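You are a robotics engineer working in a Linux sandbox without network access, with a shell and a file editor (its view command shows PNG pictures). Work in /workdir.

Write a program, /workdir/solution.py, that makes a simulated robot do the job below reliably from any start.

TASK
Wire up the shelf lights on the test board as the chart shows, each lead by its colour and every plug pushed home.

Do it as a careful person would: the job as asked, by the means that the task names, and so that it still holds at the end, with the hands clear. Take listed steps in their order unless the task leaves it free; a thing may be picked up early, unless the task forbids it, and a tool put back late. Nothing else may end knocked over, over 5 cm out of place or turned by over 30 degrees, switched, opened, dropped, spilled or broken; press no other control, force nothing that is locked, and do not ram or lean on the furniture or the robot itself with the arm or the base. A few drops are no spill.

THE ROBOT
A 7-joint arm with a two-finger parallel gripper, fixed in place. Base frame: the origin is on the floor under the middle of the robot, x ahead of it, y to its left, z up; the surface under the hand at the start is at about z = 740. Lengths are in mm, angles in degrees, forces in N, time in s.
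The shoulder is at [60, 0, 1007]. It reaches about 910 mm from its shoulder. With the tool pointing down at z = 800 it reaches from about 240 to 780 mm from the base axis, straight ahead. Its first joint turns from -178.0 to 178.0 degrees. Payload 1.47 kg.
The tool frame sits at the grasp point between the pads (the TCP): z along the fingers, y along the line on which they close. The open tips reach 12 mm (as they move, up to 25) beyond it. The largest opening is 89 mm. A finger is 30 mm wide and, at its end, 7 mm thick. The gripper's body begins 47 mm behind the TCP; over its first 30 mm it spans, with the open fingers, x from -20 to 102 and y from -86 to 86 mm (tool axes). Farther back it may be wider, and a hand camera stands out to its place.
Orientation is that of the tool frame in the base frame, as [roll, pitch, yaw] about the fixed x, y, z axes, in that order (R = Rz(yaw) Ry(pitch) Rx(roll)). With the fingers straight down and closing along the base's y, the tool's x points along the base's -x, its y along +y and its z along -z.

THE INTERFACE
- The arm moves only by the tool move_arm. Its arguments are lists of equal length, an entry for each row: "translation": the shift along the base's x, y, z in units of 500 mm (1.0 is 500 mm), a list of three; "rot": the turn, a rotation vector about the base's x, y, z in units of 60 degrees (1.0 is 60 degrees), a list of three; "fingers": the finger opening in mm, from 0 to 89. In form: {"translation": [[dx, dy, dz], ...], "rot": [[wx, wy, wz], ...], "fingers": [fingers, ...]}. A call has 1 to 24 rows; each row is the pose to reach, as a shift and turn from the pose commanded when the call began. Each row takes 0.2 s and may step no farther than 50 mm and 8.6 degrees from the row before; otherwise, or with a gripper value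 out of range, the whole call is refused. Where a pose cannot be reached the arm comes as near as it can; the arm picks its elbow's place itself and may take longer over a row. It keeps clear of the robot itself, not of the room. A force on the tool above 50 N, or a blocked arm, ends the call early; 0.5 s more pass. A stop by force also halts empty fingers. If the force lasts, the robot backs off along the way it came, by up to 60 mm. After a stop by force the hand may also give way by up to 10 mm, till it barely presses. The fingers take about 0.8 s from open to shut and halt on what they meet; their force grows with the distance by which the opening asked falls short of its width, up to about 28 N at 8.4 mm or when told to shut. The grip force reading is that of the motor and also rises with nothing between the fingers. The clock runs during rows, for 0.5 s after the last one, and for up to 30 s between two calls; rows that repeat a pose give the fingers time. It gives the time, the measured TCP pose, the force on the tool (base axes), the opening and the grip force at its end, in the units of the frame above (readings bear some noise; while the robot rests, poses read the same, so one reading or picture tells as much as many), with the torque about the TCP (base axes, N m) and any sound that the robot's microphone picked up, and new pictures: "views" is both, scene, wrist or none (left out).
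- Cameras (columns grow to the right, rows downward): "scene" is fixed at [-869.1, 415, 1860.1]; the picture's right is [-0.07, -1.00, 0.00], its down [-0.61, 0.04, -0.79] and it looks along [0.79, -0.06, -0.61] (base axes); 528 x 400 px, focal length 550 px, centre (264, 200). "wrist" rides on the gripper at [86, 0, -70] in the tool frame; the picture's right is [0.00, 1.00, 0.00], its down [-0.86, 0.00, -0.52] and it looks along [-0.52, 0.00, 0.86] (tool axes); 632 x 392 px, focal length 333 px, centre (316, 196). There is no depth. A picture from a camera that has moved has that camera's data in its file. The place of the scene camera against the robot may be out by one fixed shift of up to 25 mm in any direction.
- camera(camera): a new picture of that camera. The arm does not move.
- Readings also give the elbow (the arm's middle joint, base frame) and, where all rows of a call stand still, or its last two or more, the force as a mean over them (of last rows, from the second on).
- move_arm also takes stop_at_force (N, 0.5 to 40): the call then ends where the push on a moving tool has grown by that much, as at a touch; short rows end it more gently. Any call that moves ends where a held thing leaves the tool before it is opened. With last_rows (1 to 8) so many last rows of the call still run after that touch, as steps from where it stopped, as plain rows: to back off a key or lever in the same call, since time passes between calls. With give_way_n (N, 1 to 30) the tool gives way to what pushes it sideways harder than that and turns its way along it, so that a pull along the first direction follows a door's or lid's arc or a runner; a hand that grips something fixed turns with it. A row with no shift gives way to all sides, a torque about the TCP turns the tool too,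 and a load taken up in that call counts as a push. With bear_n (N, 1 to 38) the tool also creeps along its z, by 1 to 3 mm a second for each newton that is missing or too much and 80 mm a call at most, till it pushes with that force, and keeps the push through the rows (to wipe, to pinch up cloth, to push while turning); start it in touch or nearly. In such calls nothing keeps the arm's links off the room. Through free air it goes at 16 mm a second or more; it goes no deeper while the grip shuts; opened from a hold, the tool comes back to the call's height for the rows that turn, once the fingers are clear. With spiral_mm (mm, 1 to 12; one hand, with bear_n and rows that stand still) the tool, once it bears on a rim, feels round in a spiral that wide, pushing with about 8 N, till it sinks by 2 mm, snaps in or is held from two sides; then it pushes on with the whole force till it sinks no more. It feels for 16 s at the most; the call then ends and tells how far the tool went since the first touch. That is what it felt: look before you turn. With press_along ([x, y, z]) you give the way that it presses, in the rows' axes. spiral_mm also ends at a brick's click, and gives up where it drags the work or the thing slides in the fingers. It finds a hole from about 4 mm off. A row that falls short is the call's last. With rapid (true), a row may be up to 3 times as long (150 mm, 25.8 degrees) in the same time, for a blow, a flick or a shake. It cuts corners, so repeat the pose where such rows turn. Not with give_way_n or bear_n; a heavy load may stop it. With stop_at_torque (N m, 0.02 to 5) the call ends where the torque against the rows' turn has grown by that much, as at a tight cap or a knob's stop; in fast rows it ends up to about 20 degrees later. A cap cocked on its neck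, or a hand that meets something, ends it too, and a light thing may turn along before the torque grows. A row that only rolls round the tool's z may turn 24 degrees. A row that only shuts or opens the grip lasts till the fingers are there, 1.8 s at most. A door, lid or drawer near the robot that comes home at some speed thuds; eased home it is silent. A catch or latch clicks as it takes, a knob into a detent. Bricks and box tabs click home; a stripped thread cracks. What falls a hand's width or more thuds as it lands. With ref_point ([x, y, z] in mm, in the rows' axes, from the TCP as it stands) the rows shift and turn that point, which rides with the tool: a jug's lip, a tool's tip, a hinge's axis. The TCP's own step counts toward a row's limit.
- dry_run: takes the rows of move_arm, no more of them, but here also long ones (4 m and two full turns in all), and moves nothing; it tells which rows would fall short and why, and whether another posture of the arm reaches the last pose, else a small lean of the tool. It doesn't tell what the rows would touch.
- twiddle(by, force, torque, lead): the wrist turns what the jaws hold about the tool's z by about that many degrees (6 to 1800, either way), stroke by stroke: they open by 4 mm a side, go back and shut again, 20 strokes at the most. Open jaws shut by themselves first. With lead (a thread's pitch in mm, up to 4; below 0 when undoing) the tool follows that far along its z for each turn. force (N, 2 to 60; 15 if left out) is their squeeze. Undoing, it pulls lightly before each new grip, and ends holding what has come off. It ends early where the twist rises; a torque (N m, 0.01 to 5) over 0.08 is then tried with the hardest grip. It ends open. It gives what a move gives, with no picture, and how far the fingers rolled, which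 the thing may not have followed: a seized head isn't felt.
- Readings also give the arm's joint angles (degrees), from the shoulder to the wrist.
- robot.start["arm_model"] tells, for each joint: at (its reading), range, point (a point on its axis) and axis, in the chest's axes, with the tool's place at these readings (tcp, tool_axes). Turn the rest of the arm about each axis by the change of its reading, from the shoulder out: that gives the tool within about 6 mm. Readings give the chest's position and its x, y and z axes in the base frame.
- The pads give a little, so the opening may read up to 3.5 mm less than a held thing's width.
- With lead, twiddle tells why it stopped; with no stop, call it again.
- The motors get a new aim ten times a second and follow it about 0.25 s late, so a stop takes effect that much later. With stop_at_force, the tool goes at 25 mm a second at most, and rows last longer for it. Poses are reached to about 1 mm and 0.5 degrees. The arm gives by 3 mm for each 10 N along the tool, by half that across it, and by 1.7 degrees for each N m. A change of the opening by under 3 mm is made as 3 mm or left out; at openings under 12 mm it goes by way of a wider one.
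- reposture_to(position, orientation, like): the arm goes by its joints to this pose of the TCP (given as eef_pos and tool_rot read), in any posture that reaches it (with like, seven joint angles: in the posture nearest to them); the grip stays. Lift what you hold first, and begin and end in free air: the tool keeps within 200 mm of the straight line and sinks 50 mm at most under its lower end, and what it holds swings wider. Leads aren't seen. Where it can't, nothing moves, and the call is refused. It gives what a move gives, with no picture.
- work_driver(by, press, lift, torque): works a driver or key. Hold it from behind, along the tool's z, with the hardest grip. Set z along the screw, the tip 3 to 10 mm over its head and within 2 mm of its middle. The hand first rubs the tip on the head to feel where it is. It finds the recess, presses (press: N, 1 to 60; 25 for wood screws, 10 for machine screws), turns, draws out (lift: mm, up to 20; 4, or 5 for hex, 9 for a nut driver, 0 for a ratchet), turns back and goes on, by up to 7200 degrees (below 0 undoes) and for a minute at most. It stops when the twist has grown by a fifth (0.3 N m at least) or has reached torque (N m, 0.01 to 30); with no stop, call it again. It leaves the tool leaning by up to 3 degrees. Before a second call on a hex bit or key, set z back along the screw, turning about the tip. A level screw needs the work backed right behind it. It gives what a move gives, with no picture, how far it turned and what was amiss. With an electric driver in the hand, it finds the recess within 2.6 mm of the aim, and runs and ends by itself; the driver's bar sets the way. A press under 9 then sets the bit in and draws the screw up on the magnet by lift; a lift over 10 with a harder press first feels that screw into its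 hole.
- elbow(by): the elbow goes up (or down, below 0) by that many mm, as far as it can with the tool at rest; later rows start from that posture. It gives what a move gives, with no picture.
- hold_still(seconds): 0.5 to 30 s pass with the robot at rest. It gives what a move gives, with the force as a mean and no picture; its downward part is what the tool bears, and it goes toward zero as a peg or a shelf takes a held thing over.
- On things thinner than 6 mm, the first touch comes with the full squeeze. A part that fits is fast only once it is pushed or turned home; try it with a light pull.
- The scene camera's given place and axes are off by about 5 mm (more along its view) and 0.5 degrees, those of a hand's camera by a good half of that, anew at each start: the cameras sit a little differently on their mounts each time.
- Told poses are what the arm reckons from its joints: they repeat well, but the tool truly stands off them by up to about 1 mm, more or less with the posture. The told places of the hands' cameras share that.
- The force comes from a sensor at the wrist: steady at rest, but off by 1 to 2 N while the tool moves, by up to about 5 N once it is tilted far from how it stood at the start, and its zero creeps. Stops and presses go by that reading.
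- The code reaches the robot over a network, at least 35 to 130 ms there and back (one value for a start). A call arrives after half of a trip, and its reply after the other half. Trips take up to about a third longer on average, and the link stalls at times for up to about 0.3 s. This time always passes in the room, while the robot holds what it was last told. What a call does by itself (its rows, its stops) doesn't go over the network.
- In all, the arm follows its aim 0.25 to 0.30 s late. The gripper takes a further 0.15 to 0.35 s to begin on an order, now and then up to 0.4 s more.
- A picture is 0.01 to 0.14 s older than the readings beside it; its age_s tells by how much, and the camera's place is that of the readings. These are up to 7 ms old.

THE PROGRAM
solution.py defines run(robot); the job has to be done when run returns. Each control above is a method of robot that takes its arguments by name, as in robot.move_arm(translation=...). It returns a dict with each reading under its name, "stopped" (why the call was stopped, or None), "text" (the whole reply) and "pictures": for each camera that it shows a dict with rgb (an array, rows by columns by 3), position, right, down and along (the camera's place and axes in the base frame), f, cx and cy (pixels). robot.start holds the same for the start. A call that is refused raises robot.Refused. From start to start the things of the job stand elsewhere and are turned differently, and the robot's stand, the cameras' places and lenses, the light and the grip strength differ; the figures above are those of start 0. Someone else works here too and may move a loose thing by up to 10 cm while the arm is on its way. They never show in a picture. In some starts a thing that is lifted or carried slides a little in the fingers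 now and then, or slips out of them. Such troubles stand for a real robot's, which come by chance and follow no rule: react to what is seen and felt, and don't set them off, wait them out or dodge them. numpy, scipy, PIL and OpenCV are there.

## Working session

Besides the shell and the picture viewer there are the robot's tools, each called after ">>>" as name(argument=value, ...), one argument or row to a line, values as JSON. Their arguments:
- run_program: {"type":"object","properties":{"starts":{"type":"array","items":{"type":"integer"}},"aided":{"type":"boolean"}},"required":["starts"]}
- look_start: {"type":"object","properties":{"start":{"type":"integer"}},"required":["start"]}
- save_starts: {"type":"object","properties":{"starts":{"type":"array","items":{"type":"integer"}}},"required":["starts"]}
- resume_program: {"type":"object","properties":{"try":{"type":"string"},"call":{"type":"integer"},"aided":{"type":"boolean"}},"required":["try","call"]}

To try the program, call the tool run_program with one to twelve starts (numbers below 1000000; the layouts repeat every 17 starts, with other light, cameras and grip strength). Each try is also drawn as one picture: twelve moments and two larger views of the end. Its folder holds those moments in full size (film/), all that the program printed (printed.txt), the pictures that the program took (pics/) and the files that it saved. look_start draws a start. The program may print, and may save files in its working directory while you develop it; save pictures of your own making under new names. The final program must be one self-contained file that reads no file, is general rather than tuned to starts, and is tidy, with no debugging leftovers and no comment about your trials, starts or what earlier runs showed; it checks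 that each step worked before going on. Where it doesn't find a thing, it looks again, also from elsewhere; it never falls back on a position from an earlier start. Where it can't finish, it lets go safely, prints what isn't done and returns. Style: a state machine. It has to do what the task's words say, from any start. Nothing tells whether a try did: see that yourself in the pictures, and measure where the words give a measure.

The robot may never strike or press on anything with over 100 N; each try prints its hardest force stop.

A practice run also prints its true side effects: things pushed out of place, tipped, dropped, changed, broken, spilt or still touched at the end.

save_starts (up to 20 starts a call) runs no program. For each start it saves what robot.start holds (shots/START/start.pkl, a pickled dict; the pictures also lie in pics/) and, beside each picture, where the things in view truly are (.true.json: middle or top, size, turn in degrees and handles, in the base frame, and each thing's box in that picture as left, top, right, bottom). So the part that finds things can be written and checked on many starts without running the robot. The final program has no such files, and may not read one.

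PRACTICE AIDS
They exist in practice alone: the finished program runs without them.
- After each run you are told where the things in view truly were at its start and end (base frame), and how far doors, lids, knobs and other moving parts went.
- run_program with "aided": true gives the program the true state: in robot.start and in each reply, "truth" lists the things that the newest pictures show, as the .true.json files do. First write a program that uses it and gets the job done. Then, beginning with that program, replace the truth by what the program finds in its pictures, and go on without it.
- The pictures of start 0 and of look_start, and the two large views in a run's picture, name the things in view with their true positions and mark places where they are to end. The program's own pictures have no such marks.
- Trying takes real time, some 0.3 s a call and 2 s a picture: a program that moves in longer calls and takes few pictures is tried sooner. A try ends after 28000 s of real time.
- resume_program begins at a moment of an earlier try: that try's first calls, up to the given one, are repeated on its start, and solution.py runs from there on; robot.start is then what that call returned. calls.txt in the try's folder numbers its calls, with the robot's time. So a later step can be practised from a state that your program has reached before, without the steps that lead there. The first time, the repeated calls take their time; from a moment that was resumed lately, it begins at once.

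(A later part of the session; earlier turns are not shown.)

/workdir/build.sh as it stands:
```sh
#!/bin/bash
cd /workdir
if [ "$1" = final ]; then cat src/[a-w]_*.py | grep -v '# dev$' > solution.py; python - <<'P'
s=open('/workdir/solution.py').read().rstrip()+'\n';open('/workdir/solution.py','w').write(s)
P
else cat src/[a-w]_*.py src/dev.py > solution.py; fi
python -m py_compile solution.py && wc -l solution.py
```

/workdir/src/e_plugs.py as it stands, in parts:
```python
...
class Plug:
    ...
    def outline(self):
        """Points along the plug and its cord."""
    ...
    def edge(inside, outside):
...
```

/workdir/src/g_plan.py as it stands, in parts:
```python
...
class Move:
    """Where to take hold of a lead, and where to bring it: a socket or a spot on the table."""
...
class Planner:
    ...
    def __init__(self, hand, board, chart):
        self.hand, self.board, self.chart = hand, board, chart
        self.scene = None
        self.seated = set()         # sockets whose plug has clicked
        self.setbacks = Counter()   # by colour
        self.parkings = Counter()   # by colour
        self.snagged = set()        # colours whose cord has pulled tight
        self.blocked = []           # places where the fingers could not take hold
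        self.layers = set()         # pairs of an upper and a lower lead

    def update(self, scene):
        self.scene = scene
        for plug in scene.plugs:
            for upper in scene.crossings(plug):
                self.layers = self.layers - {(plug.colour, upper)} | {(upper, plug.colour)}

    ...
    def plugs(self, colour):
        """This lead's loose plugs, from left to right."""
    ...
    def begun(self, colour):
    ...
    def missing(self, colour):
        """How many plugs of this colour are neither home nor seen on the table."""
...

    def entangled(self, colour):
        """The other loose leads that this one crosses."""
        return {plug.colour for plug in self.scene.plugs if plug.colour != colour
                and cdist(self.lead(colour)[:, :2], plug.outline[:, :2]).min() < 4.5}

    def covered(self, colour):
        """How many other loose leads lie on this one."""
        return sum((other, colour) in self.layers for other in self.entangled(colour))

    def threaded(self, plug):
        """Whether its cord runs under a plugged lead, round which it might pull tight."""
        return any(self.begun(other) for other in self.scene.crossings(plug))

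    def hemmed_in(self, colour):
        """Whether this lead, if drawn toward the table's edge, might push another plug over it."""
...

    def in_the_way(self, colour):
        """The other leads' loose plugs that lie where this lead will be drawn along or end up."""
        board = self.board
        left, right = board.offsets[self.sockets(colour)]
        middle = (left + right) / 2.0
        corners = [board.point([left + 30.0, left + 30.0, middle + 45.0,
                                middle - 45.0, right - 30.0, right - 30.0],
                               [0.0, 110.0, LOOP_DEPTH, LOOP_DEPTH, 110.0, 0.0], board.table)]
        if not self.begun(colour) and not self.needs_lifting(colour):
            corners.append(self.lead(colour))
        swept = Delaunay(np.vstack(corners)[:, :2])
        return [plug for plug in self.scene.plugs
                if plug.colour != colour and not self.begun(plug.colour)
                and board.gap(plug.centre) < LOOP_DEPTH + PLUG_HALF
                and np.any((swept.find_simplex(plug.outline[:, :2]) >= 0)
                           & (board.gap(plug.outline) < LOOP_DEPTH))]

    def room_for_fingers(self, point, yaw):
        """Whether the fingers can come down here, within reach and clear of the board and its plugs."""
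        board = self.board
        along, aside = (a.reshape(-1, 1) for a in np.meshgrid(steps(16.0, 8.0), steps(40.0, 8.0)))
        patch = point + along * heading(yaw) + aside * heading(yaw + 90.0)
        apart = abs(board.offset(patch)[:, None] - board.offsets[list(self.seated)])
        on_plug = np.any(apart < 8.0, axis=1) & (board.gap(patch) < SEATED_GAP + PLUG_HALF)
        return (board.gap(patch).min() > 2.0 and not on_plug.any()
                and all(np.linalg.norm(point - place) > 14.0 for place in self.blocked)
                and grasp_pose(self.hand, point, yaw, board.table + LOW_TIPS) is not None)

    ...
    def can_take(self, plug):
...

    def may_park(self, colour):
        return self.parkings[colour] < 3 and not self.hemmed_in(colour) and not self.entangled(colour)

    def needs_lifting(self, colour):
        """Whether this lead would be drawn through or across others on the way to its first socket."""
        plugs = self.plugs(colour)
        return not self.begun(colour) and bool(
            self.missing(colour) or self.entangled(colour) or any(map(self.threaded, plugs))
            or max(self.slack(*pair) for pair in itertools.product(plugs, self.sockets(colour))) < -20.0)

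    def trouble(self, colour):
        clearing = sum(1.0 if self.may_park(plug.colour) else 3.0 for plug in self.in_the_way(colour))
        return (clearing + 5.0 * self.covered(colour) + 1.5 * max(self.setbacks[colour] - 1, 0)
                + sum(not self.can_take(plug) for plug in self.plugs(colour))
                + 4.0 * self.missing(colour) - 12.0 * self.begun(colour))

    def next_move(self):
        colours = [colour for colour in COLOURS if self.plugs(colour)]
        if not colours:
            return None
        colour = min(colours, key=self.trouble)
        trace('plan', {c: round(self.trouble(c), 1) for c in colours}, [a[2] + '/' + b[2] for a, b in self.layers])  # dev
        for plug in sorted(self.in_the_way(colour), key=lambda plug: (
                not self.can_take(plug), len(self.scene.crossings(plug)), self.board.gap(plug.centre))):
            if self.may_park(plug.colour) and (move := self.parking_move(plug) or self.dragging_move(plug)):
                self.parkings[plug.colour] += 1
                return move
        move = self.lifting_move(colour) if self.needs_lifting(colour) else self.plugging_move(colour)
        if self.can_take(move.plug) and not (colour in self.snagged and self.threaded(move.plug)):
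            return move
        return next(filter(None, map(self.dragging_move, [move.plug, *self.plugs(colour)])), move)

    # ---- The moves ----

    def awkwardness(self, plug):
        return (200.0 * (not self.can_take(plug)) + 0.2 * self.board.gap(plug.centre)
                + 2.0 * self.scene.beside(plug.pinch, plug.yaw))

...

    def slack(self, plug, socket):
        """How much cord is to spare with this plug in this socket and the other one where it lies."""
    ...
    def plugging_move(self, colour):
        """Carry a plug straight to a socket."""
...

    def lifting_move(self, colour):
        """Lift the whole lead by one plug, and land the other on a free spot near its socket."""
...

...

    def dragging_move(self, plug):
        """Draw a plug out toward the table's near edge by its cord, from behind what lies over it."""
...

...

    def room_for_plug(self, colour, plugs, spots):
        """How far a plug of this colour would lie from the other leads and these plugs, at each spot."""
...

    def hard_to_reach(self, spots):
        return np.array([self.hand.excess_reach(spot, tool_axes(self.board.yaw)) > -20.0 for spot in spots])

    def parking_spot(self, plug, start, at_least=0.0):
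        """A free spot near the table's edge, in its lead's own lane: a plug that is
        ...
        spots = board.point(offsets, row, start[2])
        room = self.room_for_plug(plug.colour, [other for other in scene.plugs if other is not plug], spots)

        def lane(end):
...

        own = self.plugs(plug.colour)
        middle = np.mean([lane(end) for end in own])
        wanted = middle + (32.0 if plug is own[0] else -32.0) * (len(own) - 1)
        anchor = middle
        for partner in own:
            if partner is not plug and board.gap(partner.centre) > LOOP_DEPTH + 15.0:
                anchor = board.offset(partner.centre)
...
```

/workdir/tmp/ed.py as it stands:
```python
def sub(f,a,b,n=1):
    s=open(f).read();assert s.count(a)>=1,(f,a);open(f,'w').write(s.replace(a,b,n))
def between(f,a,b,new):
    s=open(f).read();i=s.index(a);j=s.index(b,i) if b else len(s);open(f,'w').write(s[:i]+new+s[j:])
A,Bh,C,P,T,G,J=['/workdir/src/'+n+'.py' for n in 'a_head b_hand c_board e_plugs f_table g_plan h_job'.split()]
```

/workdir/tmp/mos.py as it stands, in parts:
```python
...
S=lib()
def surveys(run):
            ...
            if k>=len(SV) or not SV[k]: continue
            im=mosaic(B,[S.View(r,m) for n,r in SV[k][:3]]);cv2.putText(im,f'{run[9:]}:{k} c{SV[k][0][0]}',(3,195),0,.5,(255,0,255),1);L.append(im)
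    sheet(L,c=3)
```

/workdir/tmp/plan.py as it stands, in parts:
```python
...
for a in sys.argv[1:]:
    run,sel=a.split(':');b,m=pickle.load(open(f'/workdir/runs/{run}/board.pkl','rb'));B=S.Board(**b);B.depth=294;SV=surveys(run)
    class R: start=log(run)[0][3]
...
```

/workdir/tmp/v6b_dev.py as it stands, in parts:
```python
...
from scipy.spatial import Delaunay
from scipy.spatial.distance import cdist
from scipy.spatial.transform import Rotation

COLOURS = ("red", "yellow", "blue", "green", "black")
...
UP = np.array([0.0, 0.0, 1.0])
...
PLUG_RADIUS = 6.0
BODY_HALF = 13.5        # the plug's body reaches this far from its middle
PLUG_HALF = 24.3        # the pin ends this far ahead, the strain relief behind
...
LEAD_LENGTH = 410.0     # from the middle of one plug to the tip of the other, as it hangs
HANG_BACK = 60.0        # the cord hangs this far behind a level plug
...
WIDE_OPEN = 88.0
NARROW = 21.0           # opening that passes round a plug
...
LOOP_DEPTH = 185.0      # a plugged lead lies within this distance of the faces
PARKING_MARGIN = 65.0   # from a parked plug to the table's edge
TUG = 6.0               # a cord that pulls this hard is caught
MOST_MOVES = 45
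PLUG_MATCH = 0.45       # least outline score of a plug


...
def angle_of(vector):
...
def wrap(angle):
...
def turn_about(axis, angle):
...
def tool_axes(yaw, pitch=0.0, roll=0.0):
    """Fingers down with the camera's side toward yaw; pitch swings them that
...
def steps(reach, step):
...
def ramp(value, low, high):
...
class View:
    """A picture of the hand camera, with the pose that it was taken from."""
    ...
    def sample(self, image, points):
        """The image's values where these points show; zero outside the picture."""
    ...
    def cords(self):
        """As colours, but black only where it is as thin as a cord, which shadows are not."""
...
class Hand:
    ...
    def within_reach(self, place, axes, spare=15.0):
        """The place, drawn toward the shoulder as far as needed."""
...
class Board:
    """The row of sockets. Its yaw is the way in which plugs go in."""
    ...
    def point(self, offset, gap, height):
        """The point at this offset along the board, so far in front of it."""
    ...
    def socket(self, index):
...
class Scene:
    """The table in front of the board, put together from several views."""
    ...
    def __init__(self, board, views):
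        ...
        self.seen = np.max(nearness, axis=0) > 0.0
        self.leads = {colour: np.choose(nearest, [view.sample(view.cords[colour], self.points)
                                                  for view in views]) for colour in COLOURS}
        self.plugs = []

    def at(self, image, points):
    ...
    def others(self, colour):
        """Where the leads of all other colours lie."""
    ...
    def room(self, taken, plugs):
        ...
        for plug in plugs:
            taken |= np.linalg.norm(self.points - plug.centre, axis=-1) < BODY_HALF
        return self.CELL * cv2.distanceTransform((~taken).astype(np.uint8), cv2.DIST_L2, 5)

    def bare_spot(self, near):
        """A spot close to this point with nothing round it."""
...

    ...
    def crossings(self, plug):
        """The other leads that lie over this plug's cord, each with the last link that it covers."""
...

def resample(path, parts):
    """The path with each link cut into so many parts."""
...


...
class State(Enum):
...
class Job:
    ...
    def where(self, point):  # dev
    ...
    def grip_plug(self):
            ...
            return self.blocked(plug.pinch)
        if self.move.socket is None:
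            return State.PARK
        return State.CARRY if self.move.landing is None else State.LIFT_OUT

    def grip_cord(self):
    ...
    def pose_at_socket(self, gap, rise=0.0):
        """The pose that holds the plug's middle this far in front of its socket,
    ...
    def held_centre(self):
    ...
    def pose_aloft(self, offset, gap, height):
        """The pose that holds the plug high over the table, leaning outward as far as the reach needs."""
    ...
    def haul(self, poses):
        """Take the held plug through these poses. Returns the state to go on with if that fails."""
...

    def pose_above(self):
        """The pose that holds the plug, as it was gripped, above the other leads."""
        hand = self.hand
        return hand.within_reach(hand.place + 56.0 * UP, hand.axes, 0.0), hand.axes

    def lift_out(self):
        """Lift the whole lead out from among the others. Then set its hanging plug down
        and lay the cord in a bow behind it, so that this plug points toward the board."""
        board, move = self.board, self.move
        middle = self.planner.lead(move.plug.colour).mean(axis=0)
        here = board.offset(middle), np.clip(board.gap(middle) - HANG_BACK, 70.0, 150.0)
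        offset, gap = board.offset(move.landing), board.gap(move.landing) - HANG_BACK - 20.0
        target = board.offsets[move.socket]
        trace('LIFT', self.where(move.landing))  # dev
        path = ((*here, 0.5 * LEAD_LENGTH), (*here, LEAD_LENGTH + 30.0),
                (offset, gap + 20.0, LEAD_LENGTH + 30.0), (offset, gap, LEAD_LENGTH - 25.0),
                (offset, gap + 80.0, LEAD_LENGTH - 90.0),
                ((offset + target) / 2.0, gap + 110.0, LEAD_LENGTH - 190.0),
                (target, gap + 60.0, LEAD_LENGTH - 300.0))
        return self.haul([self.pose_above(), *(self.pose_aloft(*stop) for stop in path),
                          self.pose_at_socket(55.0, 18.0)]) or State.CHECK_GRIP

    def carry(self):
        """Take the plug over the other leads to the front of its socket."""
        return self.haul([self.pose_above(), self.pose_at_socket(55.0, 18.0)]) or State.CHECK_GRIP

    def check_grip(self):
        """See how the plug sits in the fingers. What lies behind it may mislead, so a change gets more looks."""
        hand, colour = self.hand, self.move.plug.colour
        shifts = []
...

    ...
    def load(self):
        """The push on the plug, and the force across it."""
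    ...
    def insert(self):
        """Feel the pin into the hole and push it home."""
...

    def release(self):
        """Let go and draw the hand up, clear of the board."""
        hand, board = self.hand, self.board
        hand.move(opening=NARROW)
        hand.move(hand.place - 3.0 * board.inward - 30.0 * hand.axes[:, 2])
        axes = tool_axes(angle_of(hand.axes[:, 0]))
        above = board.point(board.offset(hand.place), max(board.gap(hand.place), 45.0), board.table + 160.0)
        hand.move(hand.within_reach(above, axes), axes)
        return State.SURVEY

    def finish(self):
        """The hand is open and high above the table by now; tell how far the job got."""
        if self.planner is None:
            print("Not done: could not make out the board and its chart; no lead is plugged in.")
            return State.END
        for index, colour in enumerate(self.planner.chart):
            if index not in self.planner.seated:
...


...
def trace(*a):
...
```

View /workdir/tmp/a.png

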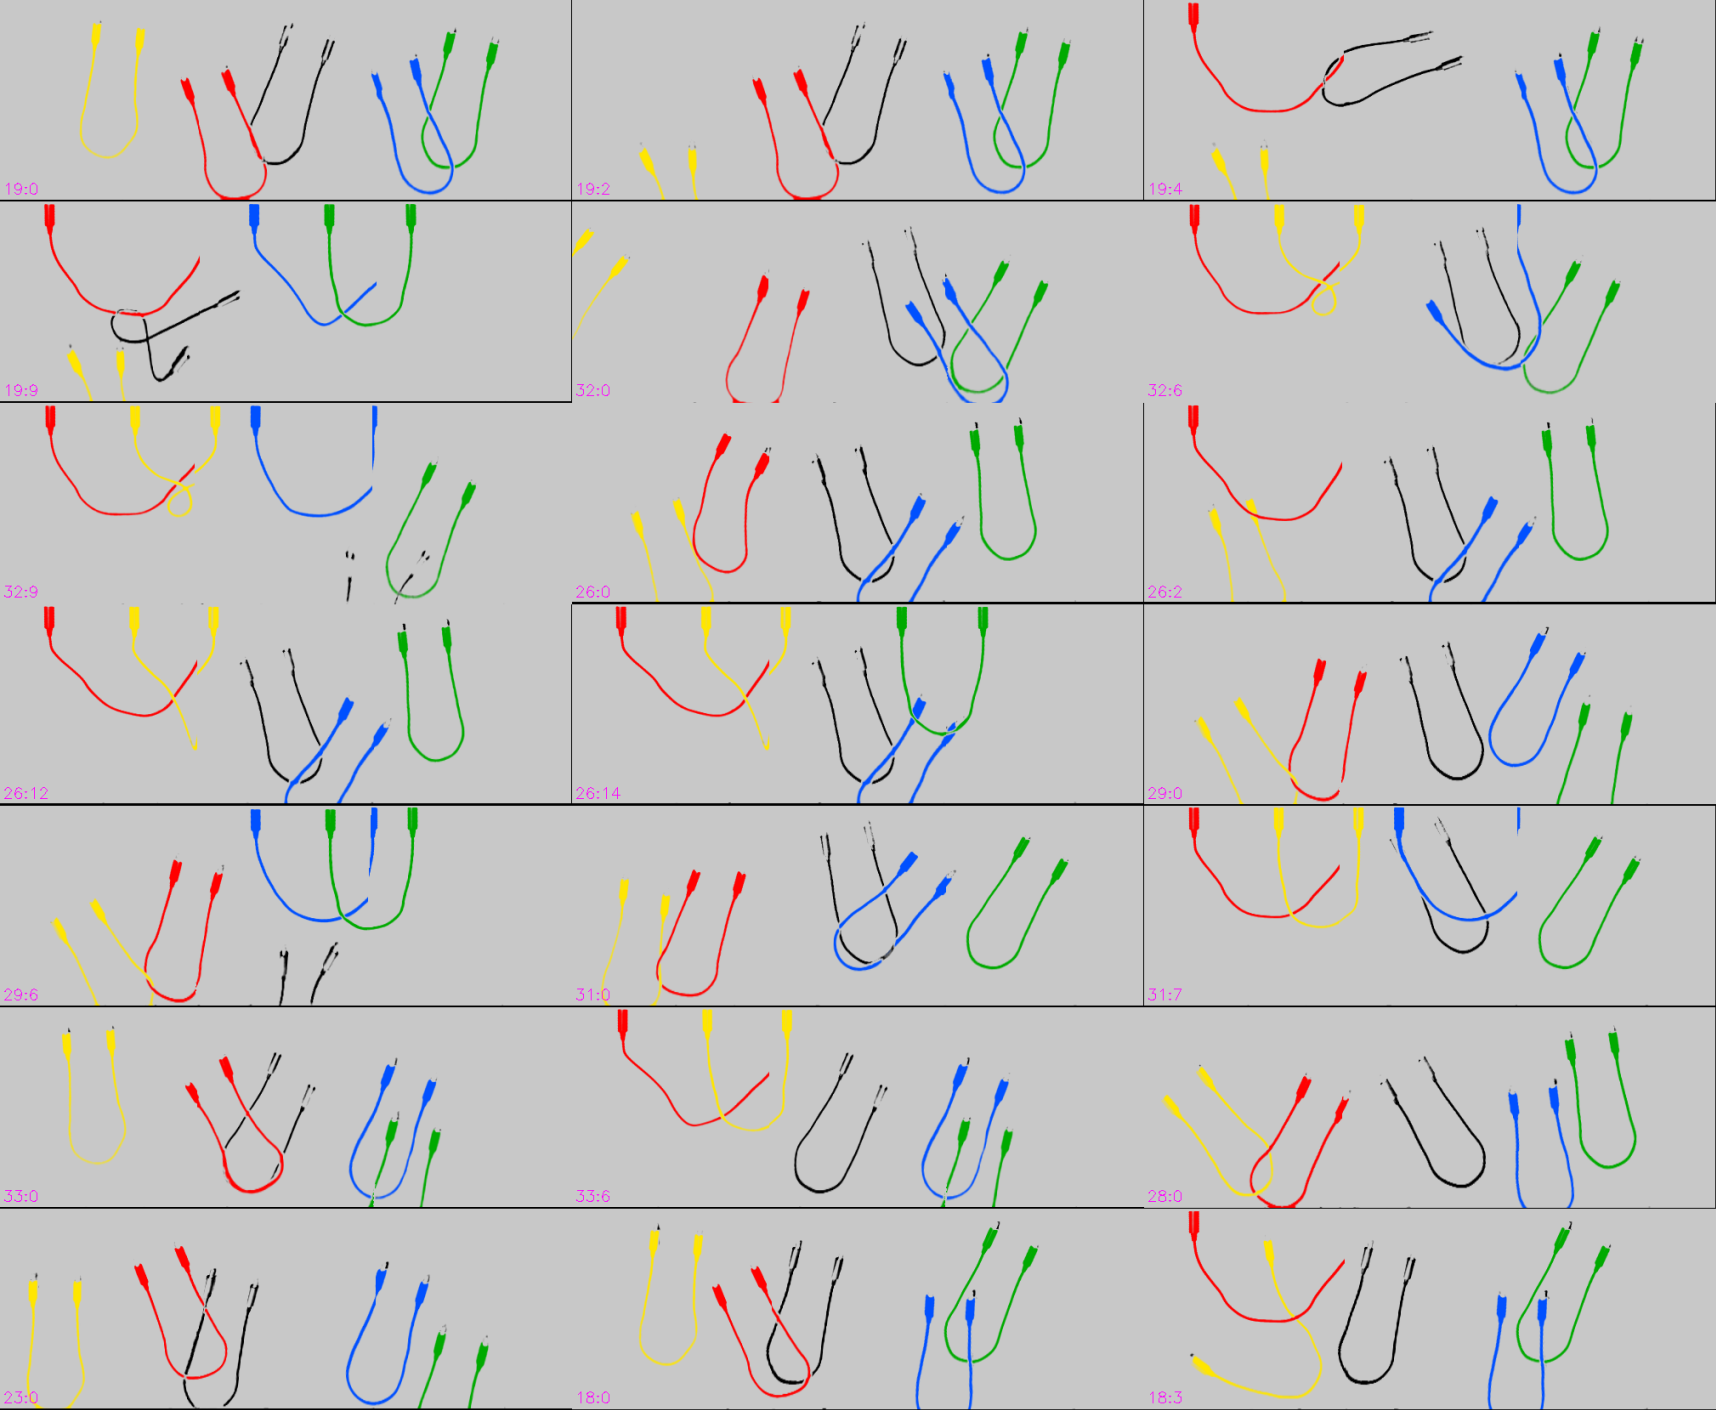

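```bash
cd /workdir && cat > tmp/e8.py <<'EOF'
import sys;sys.path.insert(0,'/workdir/tmp')
from ed import *
sub(A,"from scipy.spatial.distance import cdist\n","")
sub(T,"""        self.leads = {colour: np.choose(nearest, [view.sample(view.cords[colour], self.points)
                                                  for view in views]) for colour in COLOURS}
""","""        self.shown = [{colour: view.sample(view.cords[colour], self.points) for colour in COLOURS}
                      for view in views]
        self.leads = {colour: np.choose(nearest, [leads[colour] for leads in self.shown])
                      for colour in COLOURS}
""")
sub(T,"""    def bare_spot(self, near):""",'''    def contacts(self):
        """The pairs of leads that cross or nearly touch, in any of the views."""
        on_table = self.board.gap(self.points) < self.board.depth - 6.0
        pairs = set()
        for leads in self.shown:
            room = {colour: self.room(without_specks((lead > 0.5) & on_table),
                                      [plug for plug in self.plugs if plug.colour == colour])
                    for colour, lead in leads.items()}
            pairs |= {(one, other) for one, other in itertools.permutations(COLOURS, 2)
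                      if (room[one] + room[other]).min() < 6.0}
        return pairs

    def bare_spot(self, near):''')
sub(T,"""            taken |= np.linalg.norm(self.points - plug.centre, axis=-1) < BODY_HALF
""","""            apart = (self.points - plug.centre) @ turn_about(UP, plug.yaw)
            taken |= (abs(apart[..., 0]) < PLUG_HALF) & (abs(apart[..., 1]) < PLUG_RADIUS)
""")
sub(T,"""def resample(path""",'''def without_specks(mask):
    _, labels, stats, _ = cv2.connectedComponentsWithStats(mask.astype(np.uint8))
    return mask & (stats[labels, cv2.CC_STAT_AREA] > 35)


def resample(path''')
sub(G,"""        self.layers = set()         # pairs of an upper and a lower lead
""","""        self.contacts = set()       # pairs of leads that cross or touch
        self.layers = set()         # pairs of an upper and a lower lead
""")
sub(G,"""        self.scene = scene
        for plug""","""        self.scene = scene
        self.contacts = scene.contacts()
        self.layers &= self.contacts
        for plug""")
between(G,"    def entangled(self","    def threaded(",'''    def entangled(self, colour):
        return any(one == colour for one, _ in self.contacts)

    def covered(self, colour):
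        """How many other leads lie on this one."""
        return sum(lower == colour for _, lower in self.layers)

''')
between(G,"    def in_the_way(self","    def room_for_fingers(",'''    def in_the_way(self, colour):
        """The loose plugs of the leads that lie on this one, or where it will be drawn along or end up."""
        board = self.board
        left, right = board.offsets[self.sockets(colour)]
        middle = (left + right) / 2.0
        corners = [board.point([left + 30.0, left + 30.0, middle + 45.0,
                                middle - 45.0, right - 30.0, right - 30.0],
                               [0.0, 110.0, LOOP_DEPTH, LOOP_DEPTH, 110.0, 0.0], board.table)]
        if not self.begun(colour) and not self.needs_lifting(colour):
            corners.append(self.lead(colour))
        swept = Delaunay(np.vstack(corners)[:, :2])

        def is_swept(plug):
            inside = (swept.find_simplex(plug.outline[:, :2]) >= 0) & (board.gap(plug.outline) < LOOP_DEPTH)
            return board.gap(plug.centre) < LOOP_DEPTH + PLUG_HALF and inside.any()

        return [plug for plug in self.scene.plugs if plug.colour != colour and not self.begun(plug.colour)
                and (is_swept(plug) or (plug.colour, colour) in self.layers)]

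''')
between(G,"    def may_park(self","    def needs_lifting(",'''    def can_slide(self, colour):
        """Whether this lead can be drawn to the table's edge, plug by plug, without taking others along."""
        return not self.entangled(colour) and not self.hemmed_in(colour)

''')
between(G,"    def needs_lifting(self","    # ---- The moves",'''    def needs_lifting(self, colour):
        """Whether this lead would be drawn through or across others on the way to its first socket."""
        pairs = itertools.product(self.plugs(colour), self.sockets(colour))
        return not self.begun(colour) and bool(
            self.missing(colour) or self.entangled(colour) or max(self.slack(*pair) for pair in pairs) < -20.0)

    def trouble(self, colour):
        clearing = sum(1.0 + (not self.can_slide(plug.colour)) + 2.0 * self.covered(plug.colour)
                       + 2.0 * (self.parkings[plug.colour] >= MOST_PARKINGS) for plug in self.in_the_way(colour))
        return (clearing + 1.5 * max(self.setbacks[colour] - 1, 0) + 4.0 * self.missing(colour)
                + sum(not self.can_take(plug) for plug in self.plugs(colour)) - 20.0 * self.begun(colour))

    def next_move(self):
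        colours = [colour for colour in COLOURS if self.plugs(colour)]
        if not colours:
            return None
        colour = min(colours, key=self.trouble)
        trace('plan', {c: round(self.trouble(c), 1) for c in colours}, [a[2] + '/' + b[2] for a, b in self.layers])  # dev
        if move := self.clearing_move(colour):
            self.parkings[move.plug.colour] += 1
            return move
        move = self.lifting_move(colour) if self.needs_lifting(colour) else self.plugging_move(colour)
        if self.can_take(move.plug) and not (colour in self.snagged and self.threaded(move.plug)):
            return move
        return next(filter(None, map(self.dragging_move, [move.plug, *self.plugs(colour)])), move)

''')
between(G,"    def lifting_move(self","    def dragging_move(",'''    def handiest(self, colour):
        """The plug by which to lift this lead."""
        return min(self.plugs(colour), key=lambda plug: (
            self.awkwardness(plug) + 20.0 * len(self.scene.crossings(plug))
            + 0.3 * abs(wrap(plug.yaw - self.board.yaw))))

    def lifting_move(self, colour):
        """Lift the whole lead by one plug, and land the other on a free spot near its socket."""
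        board, sockets = self.board, self.sockets(colour)
        first, aside, gaps = (a.ravel() for a in np.meshgrid(
            [0, 1], np.arange(50.0, 200.0, 5.0), np.arange(100.0, 195.0, 5.0)))
        offsets = board.offsets[sockets][first] + aside * (2 * first - 1)
        spots = board.point(offsets, gaps, board.table)
        room = self.room_at(spots, colour, steps(20.0, 20.0)).min(axis=-1)
        useless = self.hard_to_reach(spots) | (abs(offsets - board.middle) > board.half_width + 10.0)
        best = (0.3 * np.hypot(aside - 115.0, gaps - 135.0) - np.minimum(room, 45.0) + 100.0 * useless).argmin()
        return Move(self.handiest(colour), sockets[first[best]], landing=spots[best])

    def clearing_move(self, colour):
        """Take something that is in this lead's way to the table's near edge, the uppermost first."""
        for plug in sorted(self.in_the_way(colour), key=lambda plug: (
                self.covered(plug.colour), not self.can_take(plug), self.board.gap(plug.centre))):
            if self.parkings[plug.colour] >= MOST_PARKINGS:
                continue
            if self.can_slide(plug.colour) and self.can_take(plug):
                return Move(plug, spot=self.parking_spot(plug, plug.centre))
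            if not self.begun(colour) and (move := self.relaying_move(plug.colour) or self.dragging_move(plug)):
                return move
        return None

    def relaying_move(self, colour):
        """Lift the whole lead by one plug, and lay it down in a free lane at the table's near edge."""
        board, plug = self.board, self.handiest(colour)
        if not self.can_take(plug):
            return None
        lanes = board.middle + steps(board.half_width - 10.0, 5.0)
        spots = board.point(lanes[:, None] + steps(36.0, 18.0), board.depth - PARKING_MARGIN,
                            board.table + PLUG_RADIUS)
        room = self.room_at(spots, colour, np.arange(-55.0, 40.0, 10.0)).reshape(len(lanes), -1)
        cost = (0.1 * abs(lanes - board.offsets[self.sockets(colour)].mean())
                + 200.0 * ramp(room, 35.0, 0.0).mean(axis=1) + 50.0 * (room.min(axis=1) < 12.0)
                + 500.0 * (self.hard_to_reach(spots[:, 0]) | self.hard_to_reach(spots[:, -1])))
        right, *_, left = spots[cost.argmin()]
        return Move(plug, spot=left, landing=right + 5.0 * board.inward)

''')
between(G,"    def room_for_plug(self","    def hard_to_reach(",'''    def room_at(self, spots, colour, aheads, plugs=()):
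        """How far the other leads and these plugs are from points that lie so far ahead of each spot."""
        scene = self.scene
        room = scene.room(scene.others(colour), [*plugs, *(plug for plug in scene.plugs if plug.colour != colour)])
        return np.stack([scene.at(room, spots + ahead * self.board.inward) for ahead in aheads], axis=-1)

''')
sub(G,"""        room = self.room_for_plug(plug.colour, [other for other in scene.plugs if other is not plug], spots)
""","""        own = self.plugs(plug.colour)
        partners = [other for other in own if other is not plug]
        room = self.room_at(spots, plug.colour, steps(20.0, 20.0), partners).min(axis=-1)
""")
sub(G,"""        own = self.plugs(plug.colour)
        middle = np.mean""","""        middle = np.mean""")
sub(G,"""        for partner in own:
            if partner is not plug and board.gap""","""        for partner in partners:
            if board.gap""")
sub(A,"MOST_MOVES = 45\n","MOST_MOVES = 45\nMOST_PARKINGS = 3       # of one lead\n")
sub(J,"""        if self.move.socket is None:
            return State.PARK
        return State.CARRY if self.move.landing is None else State.LIFT_OUT
""","""        return self.onward() if self.move.landing is None else State.LIFT_OUT

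    def onward(self):
        return State.PARK if self.move.socket is None else State.CARRY
""")
between(J,"    def pose_above(self):","    def check_grip(self):",'''    def pose_above(self):
        """The pose that holds the plug above the other leads, turned as it is."""
        hand = self.hand
        rise = max(self.board.height + 18.0 - self.held_centre()[2], 0.0)
        return hand.within_reach(hand.place + rise * UP, hand.axes, 0.0), hand.axes

    def lift_out(self):
        """Lift the whole lead out from among the others. Then set its hanging plug down
        and lay the cord in a bow behind it, so that this plug points toward the board."""
        board, move = self.board, self.move
        middle = self.planner.lead(move.plug.colour).mean(axis=0)
        here = board.offset(middle), np.clip(board.gap(middle) - HANG_BACK, 70.0, 150.0)
        offset, gap = board.offset(move.landing), board.gap(move.landing) - HANG_BACK - 20.0
        target = board.offset(move.spot) if move.socket is None else board.offsets[move.socket]
        trace('LIFT', self.where(move.landing))  # dev
        path = ((*here, 0.5 * LEAD_LENGTH),
                (*here, LEAD_LENGTH + 30.0),
                (offset, gap + 20.0, LEAD_LENGTH + 30.0),
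                (offset, gap, LEAD_LENGTH - 25.0),
                (offset, gap + 80.0, LEAD_LENGTH - 90.0),
                ((offset + target) / 2.0, min(gap + 110.0, board.depth - PARKING_MARGIN), LEAD_LENGTH - 190.0),
                (target, gap + 60.0, LEAD_LENGTH - 300.0))
        return self.haul([self.pose_above(), *(self.pose_aloft(*stop) for stop in path)]) or self.onward()

    def carry(self):
        """Take the plug over the other leads to the front of its socket."""
        return self.haul([self.pose_above(), self.pose_at_socket(55.0, 18.0)]) or State.CHECK_GRIP

''')
between(J,"    def release(self):","    def finish(self):",'''    def release(self):
        """Let go and draw the hand up, clear of the board. A cord that hangs on a finger is shaken off."""
        hand, board = self.hand, self.board
        hand.move(opening=NARROW)
        hand.move(hand.place - 3.0 * board.inward - 30.0 * hand.axes[:, 2], stop_at_force=15.0)
        low, axes = hand.place + 25.0 * UP, tool_axes(angle_of(hand.axes[:, 0]))
        above = board.point(board.offset(low), max(board.gap(low), 45.0), max(low[2], board.table + 180.0))
        for opening in (60.0, 4.0, WIDE_OPEN):
            if hand.move(hand.within_reach(above, axes), axes, stop_at_force=TUG):
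                break
            trace('HOOK!')  # dev
            hand.move(low, stop_at_force=TUG)
            hand.move(opening=opening)
        return State.SURVEY

''')
EOF
python tmp/e8.py && ./build.sh dev && python tmp/plan.py 011_start2:0 011_start3:0 011_start5:0 011_start14:0 011_start16:0 010_start1:0 010_start15:0 011_start6:0 011_start11:0 011_start12:0 011_start9:0 010_start10:0 011_start4:0 011_start13:0 010_start7:0 2>&1 | cut -c1-220
cat > tmp/ct2.py <<'EOF'
import sys;sys.path.insert(0,'/workdir/tmp')
from mos import *
import mos;S=mos.S
N=dict(zip(S.COLOURS,'RYBGK'))
for a in sys.argv[1:]:
    run,sel=a.split(':');b,m=pickle.load(open(f'/workdir/runs/{run}/board.pkl','rb'));B=S.Board(**b);SV=surveys(run)
    for k in eval('np.r_['+sel.replace('~',':')+']'):
        sc=S.Scene(B,[S.View(r,m) for n,r in SV[k][:3]]);print(f'{run[9:]}:{k}',*[N[x]+N[y] for x,y in sorted(sc.contacts()) if x<y],end=' | ')
EOF
python tmp/ct2.py 013_start19:0,2,4,9 013_start32:0,6,9 013_start26:0,2,12,14 013_start29:0,6 013_start31:0,7 013_start33:0,6 013_start28:0 013_start23:0 013_start18:0,3
```

```text
1835 solution.py
011_start2 0: plan {'red': 2.0, 'yellow': 4.0, 'blue': 4.0, 'green': 6.0, 'black': 8.0} ['u/e'] yellow (278,46) -6 > (292,229)  
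011_start3 0: plan {'red': 6.0, 'yellow': 8.0, 'blue': 4.0, 'green': 2.0, 'black': 5.0} ['d/a'] blue (-141,136) 17 > (-161,228)  
011_start5 0: plan {'red': 8.0, 'yellow': 4.0, 'blue': 6.0, 'green': 9.0, 'black': 12.0} ['e/u', 'd/l'] red (227,41) -10 > (163,229)  
011_start14 0: plan {'red': 8.0, 'yellow': 4.0, 'blue': 8.0, 'green': 8.0, 'black': 6.0} ['d/l', 'u/a'] red (241,106) -19 > (233,229)  
011_start16 0: plan {'red': 2.0, 'yellow': 4.0, 'blue': 12.0, 'green': 12.0, 'black': 8.0} ['e/u', 'd/a'] yellow (257,45) 6 > (247,229)  
010_start1 0: plan {'red': 2.0, 'yellow': 8.0, 'blue': 8.0, 'green': 4.0, 'black': 8.0} ['d/a', 'u/e'] yellow (298,45) -6 > (317,229)  
010_start15 0: plan {'red': 1.0, 'yellow': 2.0, 'blue': 4.0, 'green': 8.0, 'black': 8.0} ['u/e'] yellow (348,92) -38 > (367,229)  
011_start6 0: plan {'red': 3.0, 'yellow': 6.0, 'blue': 2.0, 'green': 2.0, 'black': 0.0} [] black (47,123) -16 > 8  
011_start11 0: plan {'red': 4.0, 'yellow': 5.0, 'blue': 2.0, 'green': 2.0, 'black': 4.0} ['d/l'] black (3,86) 31 > (-67,229)  
011_start12 0: plan {'red': 4.0, 'yellow': 8.0, 'blue': 2.0, 'green': 3.0, 'black': 4.0} ['l/d'] black (-28,71) 16 > (-57,229)  
011_start9 0: plan {'red': 2.0, 'yellow': 8.0, 'blue': 9.0, 'green': 4.0, 'black': 5.0} ['u/a'] yellow (262,153) 16 > (128,228)  
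010_start10 0: plan {'red': 2.0, 'yellow': 4.0, 'blue': 8.0, 'green': 0.0, 'black': 6.0} ['u/a'] green (-254,139) -28 > 5  
011_start4 0: plan {'red': 1.0, 'yellow': 2.0, 'blue': 2.0, 'green': 2.0, 'black': 4.0} [] yellow (259,188) 8 > (267,229)  
011_start13 0: plan {'red': 2.0, 'yellow': 2.0, 'blue': 4.0, 'green': 6.0, 'black': 2.0} [] yellow (322,95) -24 > (367,228)  
010_start7 0: plan {'red': 1.0, 'yellow': 3.0, 'blue': 1.0, 'green': 2.0, 'black': 4.0} [] yellow (337,89) -16 > (367,228)  
19:0 KR BG | 19:2 KR BG | 19:4 KR BG | 19:9 KR BG | 32:0 KB BG | 32:6 KB BG RY | 32:9 KG RY | 26:0 KB RY | 26:2 KB RY | 26:12 KB RY | 26:14 KB BG RY | 29:0 RY | 29:6 BG RY | 31:0 KB RY | 31:7 KB KY RY | 33:0 KR | 33:6 RY | 28:0 RY | 23:0 KR | 18:0 KR BG | 18:3 BG RY | lib:813: RuntimeWarning: overflow encountered in multiply
```

```bash
cd /workdir && python - <<'EOF'
import sys;sys.path.insert(0,'/workdir/tmp')
from ed import *
sub(T,"        return self.CELL * cv2.distanceTransform((~taken).astype(np.uint8), cv2.DIST_L2, 5)","        return self.CELL * np.minimum(cv2.distanceTransform((~taken).astype(np.uint8), cv2.DIST_L2, 5), 1000.0)")
EOF
cat > tmp/ct3.py <<'EOF'
import sys,itertools;sys.path.insert(0,'/workdir/tmp')
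from mos import *
import mos;S=mos.S
N=dict(zip(S.COLOURS,'RYBGK'))
for run in sorted(r for r in os.listdir('/workdir/runs') if r>='010' and os.path.exists(f'/workdir/runs/{r}/board.pkl')):
    b,m=pickle.load(open(f'/workdir/runs/{run}/board.pkl','rb'));B=S.Board(**b);SV=surveys(run)
    sc=S.Scene(B,[S.View(r,m) for n,r in SV[0][:3]]);on=B.gap(sc.points)<B.depth-6;d={}
    for leads in sc.shown:
        room={c:sc.room(S.without_specks((l>.5)&on),[]) for c,l in leads.items()}
        for x,y in itertools.combinations(S.COLOURS,2): d[N[x]+N[y]]=min(d.get(N[x]+N[y],99),(room[x]+room[y]).min())
    print(f'{run[9:]}({int(run[9:])%17})',*[f'{k}{v:.0f}' for k,v in d.items() if v<20],end=' | ')
EOF
python tmp/ct3.py
```

```text
1(1) RK4 BG2 | 10(10) RK4 BK2 | 15(15) BG2 BK3 GK16 | 2(2) RK3 BG2 | 3(3) RK2 | 7(7) RK12 | 11(11) RY2 | 12(12) RY2 BK8 | 13(13) BK4 | 14(14) RY1 BK3 | 16(16) RK3 BG2 | 2(2) RK3 BG1 | 3(3) RK2 | 4(4) RY8 | 5(5) RY1 BG3 BK11 | 6(6) RK2 | 9(9) RY2 BK3 | 16(16) RK3 BG2 | 2(2) RK3 BG2 | 3(3) RK2 | 5(5) RY1 BG2 BK11 | 18(1) RK2 BG2 | 19(2) RK2 BG2 | 20(3) RK3 | 22(5) RY1 BG2 BK11 | 23(6) RK2 | 26(9) RY1 BK3 | 27(10) RK2 BK2 | 28(11) RY1 | 29(12) RY1 BK8 | 31(14) RY1 BK2 | 32(15) BG3 BK4 GK17 | 33(16) RK3 BG15 | 
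```

```bash
cd /workdir && python - <<'EOF'
import sys;sys.path.insert(0,'/workdir/tmp')
from ed import *
sub(T,'''def without_specks(mask):
    _, labels, stats, _ = cv2.connectedComponentsWithStats(mask.astype(np.uint8))
    return mask & (stats[labels, cv2.CC_STAT_AREA] > 35)''','''def without_specks(mask):
    _, labels = cv2.connectedComponents(cv2.dilate(mask.astype(np.uint8), np.ones((3, 3), np.uint8)))
    return mask & (np.bincount(labels.ravel(), mask.ravel())[labels] > 45)''')
sub(T,"without_specks((lead > 0.5) & on_table)","without_specks((lead > 0.3) & on_table)")
sub(T,"room[other]).min() < 6.0","room[other]).min() < 7.0")
EOF
sed -i 's/(l>.5)/(l>.3)/' tmp/ct3.py; python tmp/ct3.py; echo; python tmp/ct.py 013_start33:0 2>&1 | tail -1; python - <<'EOF'
import sys;sys.path.insert(0,'/workdir/tmp')
from mos import *
import mos;S=mos.S
for run in('013_start33','013_start26','013_start32','013_start28','013_start18','013_start29'):
    b,m=pickle.load(open(f'/workdir/runs/{run}/board.pkl','rb'));B=S.Board(**b);SV=surveys(run)
    sc=S.Scene(B,[S.View(r,m) for n,r in SV[0][:3]]);o=[]
    for c in S.COLOURS:
        l=sc.leads[c][130:225];r=l.max(1);o.append((c[:3],np.percentile(r[r>.05],[10,50]).round(2).tolist()))
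    print(run,o)
EOF
```

```text
1(1) RY19 RK2 BG2 | 10(10) RK2 BK2 | 15(15) BG1 BK3 GK15 | 2(2) RK2 BG1 | 3(3) RK2 | 7(7) RK11 | 11(11) RY1 | 12(12) RY1 BK8 | 13(13) BK4 | 14(14) RY1 BK1 | 16(16) RK2 BG2 | 2(2) RK2 BG1 | 3(3) RK2 | 4(4) RY7 | 5(5) RY1 BG2 BK10 | 6(6) RK2 | 9(9) RY1 BK2 | 16(16) RK2 BG2 | 2(2) RK2 BG1 | 3(3) RK2 | 5(5) RY1 BG2 BK11 | 18(1) RK2 BG1 | 19(2) RK2 BG1 | 20(3) RK2 | 22(5) RY1 BG2 BK11 | 23(6) RK2 | 26(9) RY1 BK2 | 27(10) RK2 BK2 | 28(11) RY0 BG19 | 29(12) RY1 BK7 | 31(14) RY0 BK2 | 32(15) BG2 BK3 GK15 | 33(16) RK2 BG14 | 
TypeError: 'method' object is not iterable
013_start33 [('red', [0.99, 1.0]), ('yel', [0.63, 0.75]), ('blu', [0.99, 1.0]), ('gre', [0.99, 1.0]), ('bla', [0.2, 0.98])]
013_start26 [('red', [0.98, 1.0]), ('yel', [0.77, 0.88]), ('blu', [1.0, 1.0]), ('gre', [1.0, 1.0]), ('bla', [1.0, 1.0])]
013_start32 [('red', [0.78, 0.89]), ('yel', [0.41, 0.54]), ('blu', [1.0, 1.0]), ('gre', [0.97, 1.0]), ('bla', [0.94, 1.0])]
013_start28 [('red', [1.0, 1.0]), ('yel', [0.94, 0.99]), ('blu', [1.0, 1.0]), ('gre', [1.0, 1.0]), ('bla', [1.0, 1.0])]
013_start18 [('red', [1.0, 1.0]), ('yel', [0.79, 0.87]), ('blu', [1.0, 1.0]), ('gre', [1.0, 1.0]), ('bla', [1.0, 1.0])]
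013_start29 [('red', [1.0, 1.0]), ('yel', [0.86, 0.97]), ('blu', [1.0, 1.0]), ('gre', [1.0, 1.0]), ('bla', [1.0, 1.0])]
```

```bash
cd /workdir && wc -l src/*.py && cat build.sh
```

```text
  117 src/a_head.py
  254 src/b_hand.py
  163 src/c_board.py
   47 src/d_chart.py
   26 src/dev.py
  185 src/e_plugs.py
  123 src/f_table.py
  323 src/g_plan.py
  597 src/h_job.py
   66 src/x_collect.py
 1901 total
#!/bin/bash
cd /workdir
if [ "$1" = final ]; then cat src/[a-w]_*.py | grep -v '# dev$' > solution.py; python - <<'P'
s=open('/workdir/solution.py').read().rstrip()+'\n';open('/workdir/solution.py','w').write(s)
P
else cat src/[a-w]_*.py src/dev.py > solution.py; fi
python -m py_compile solution.py && wc -l solution.py
```

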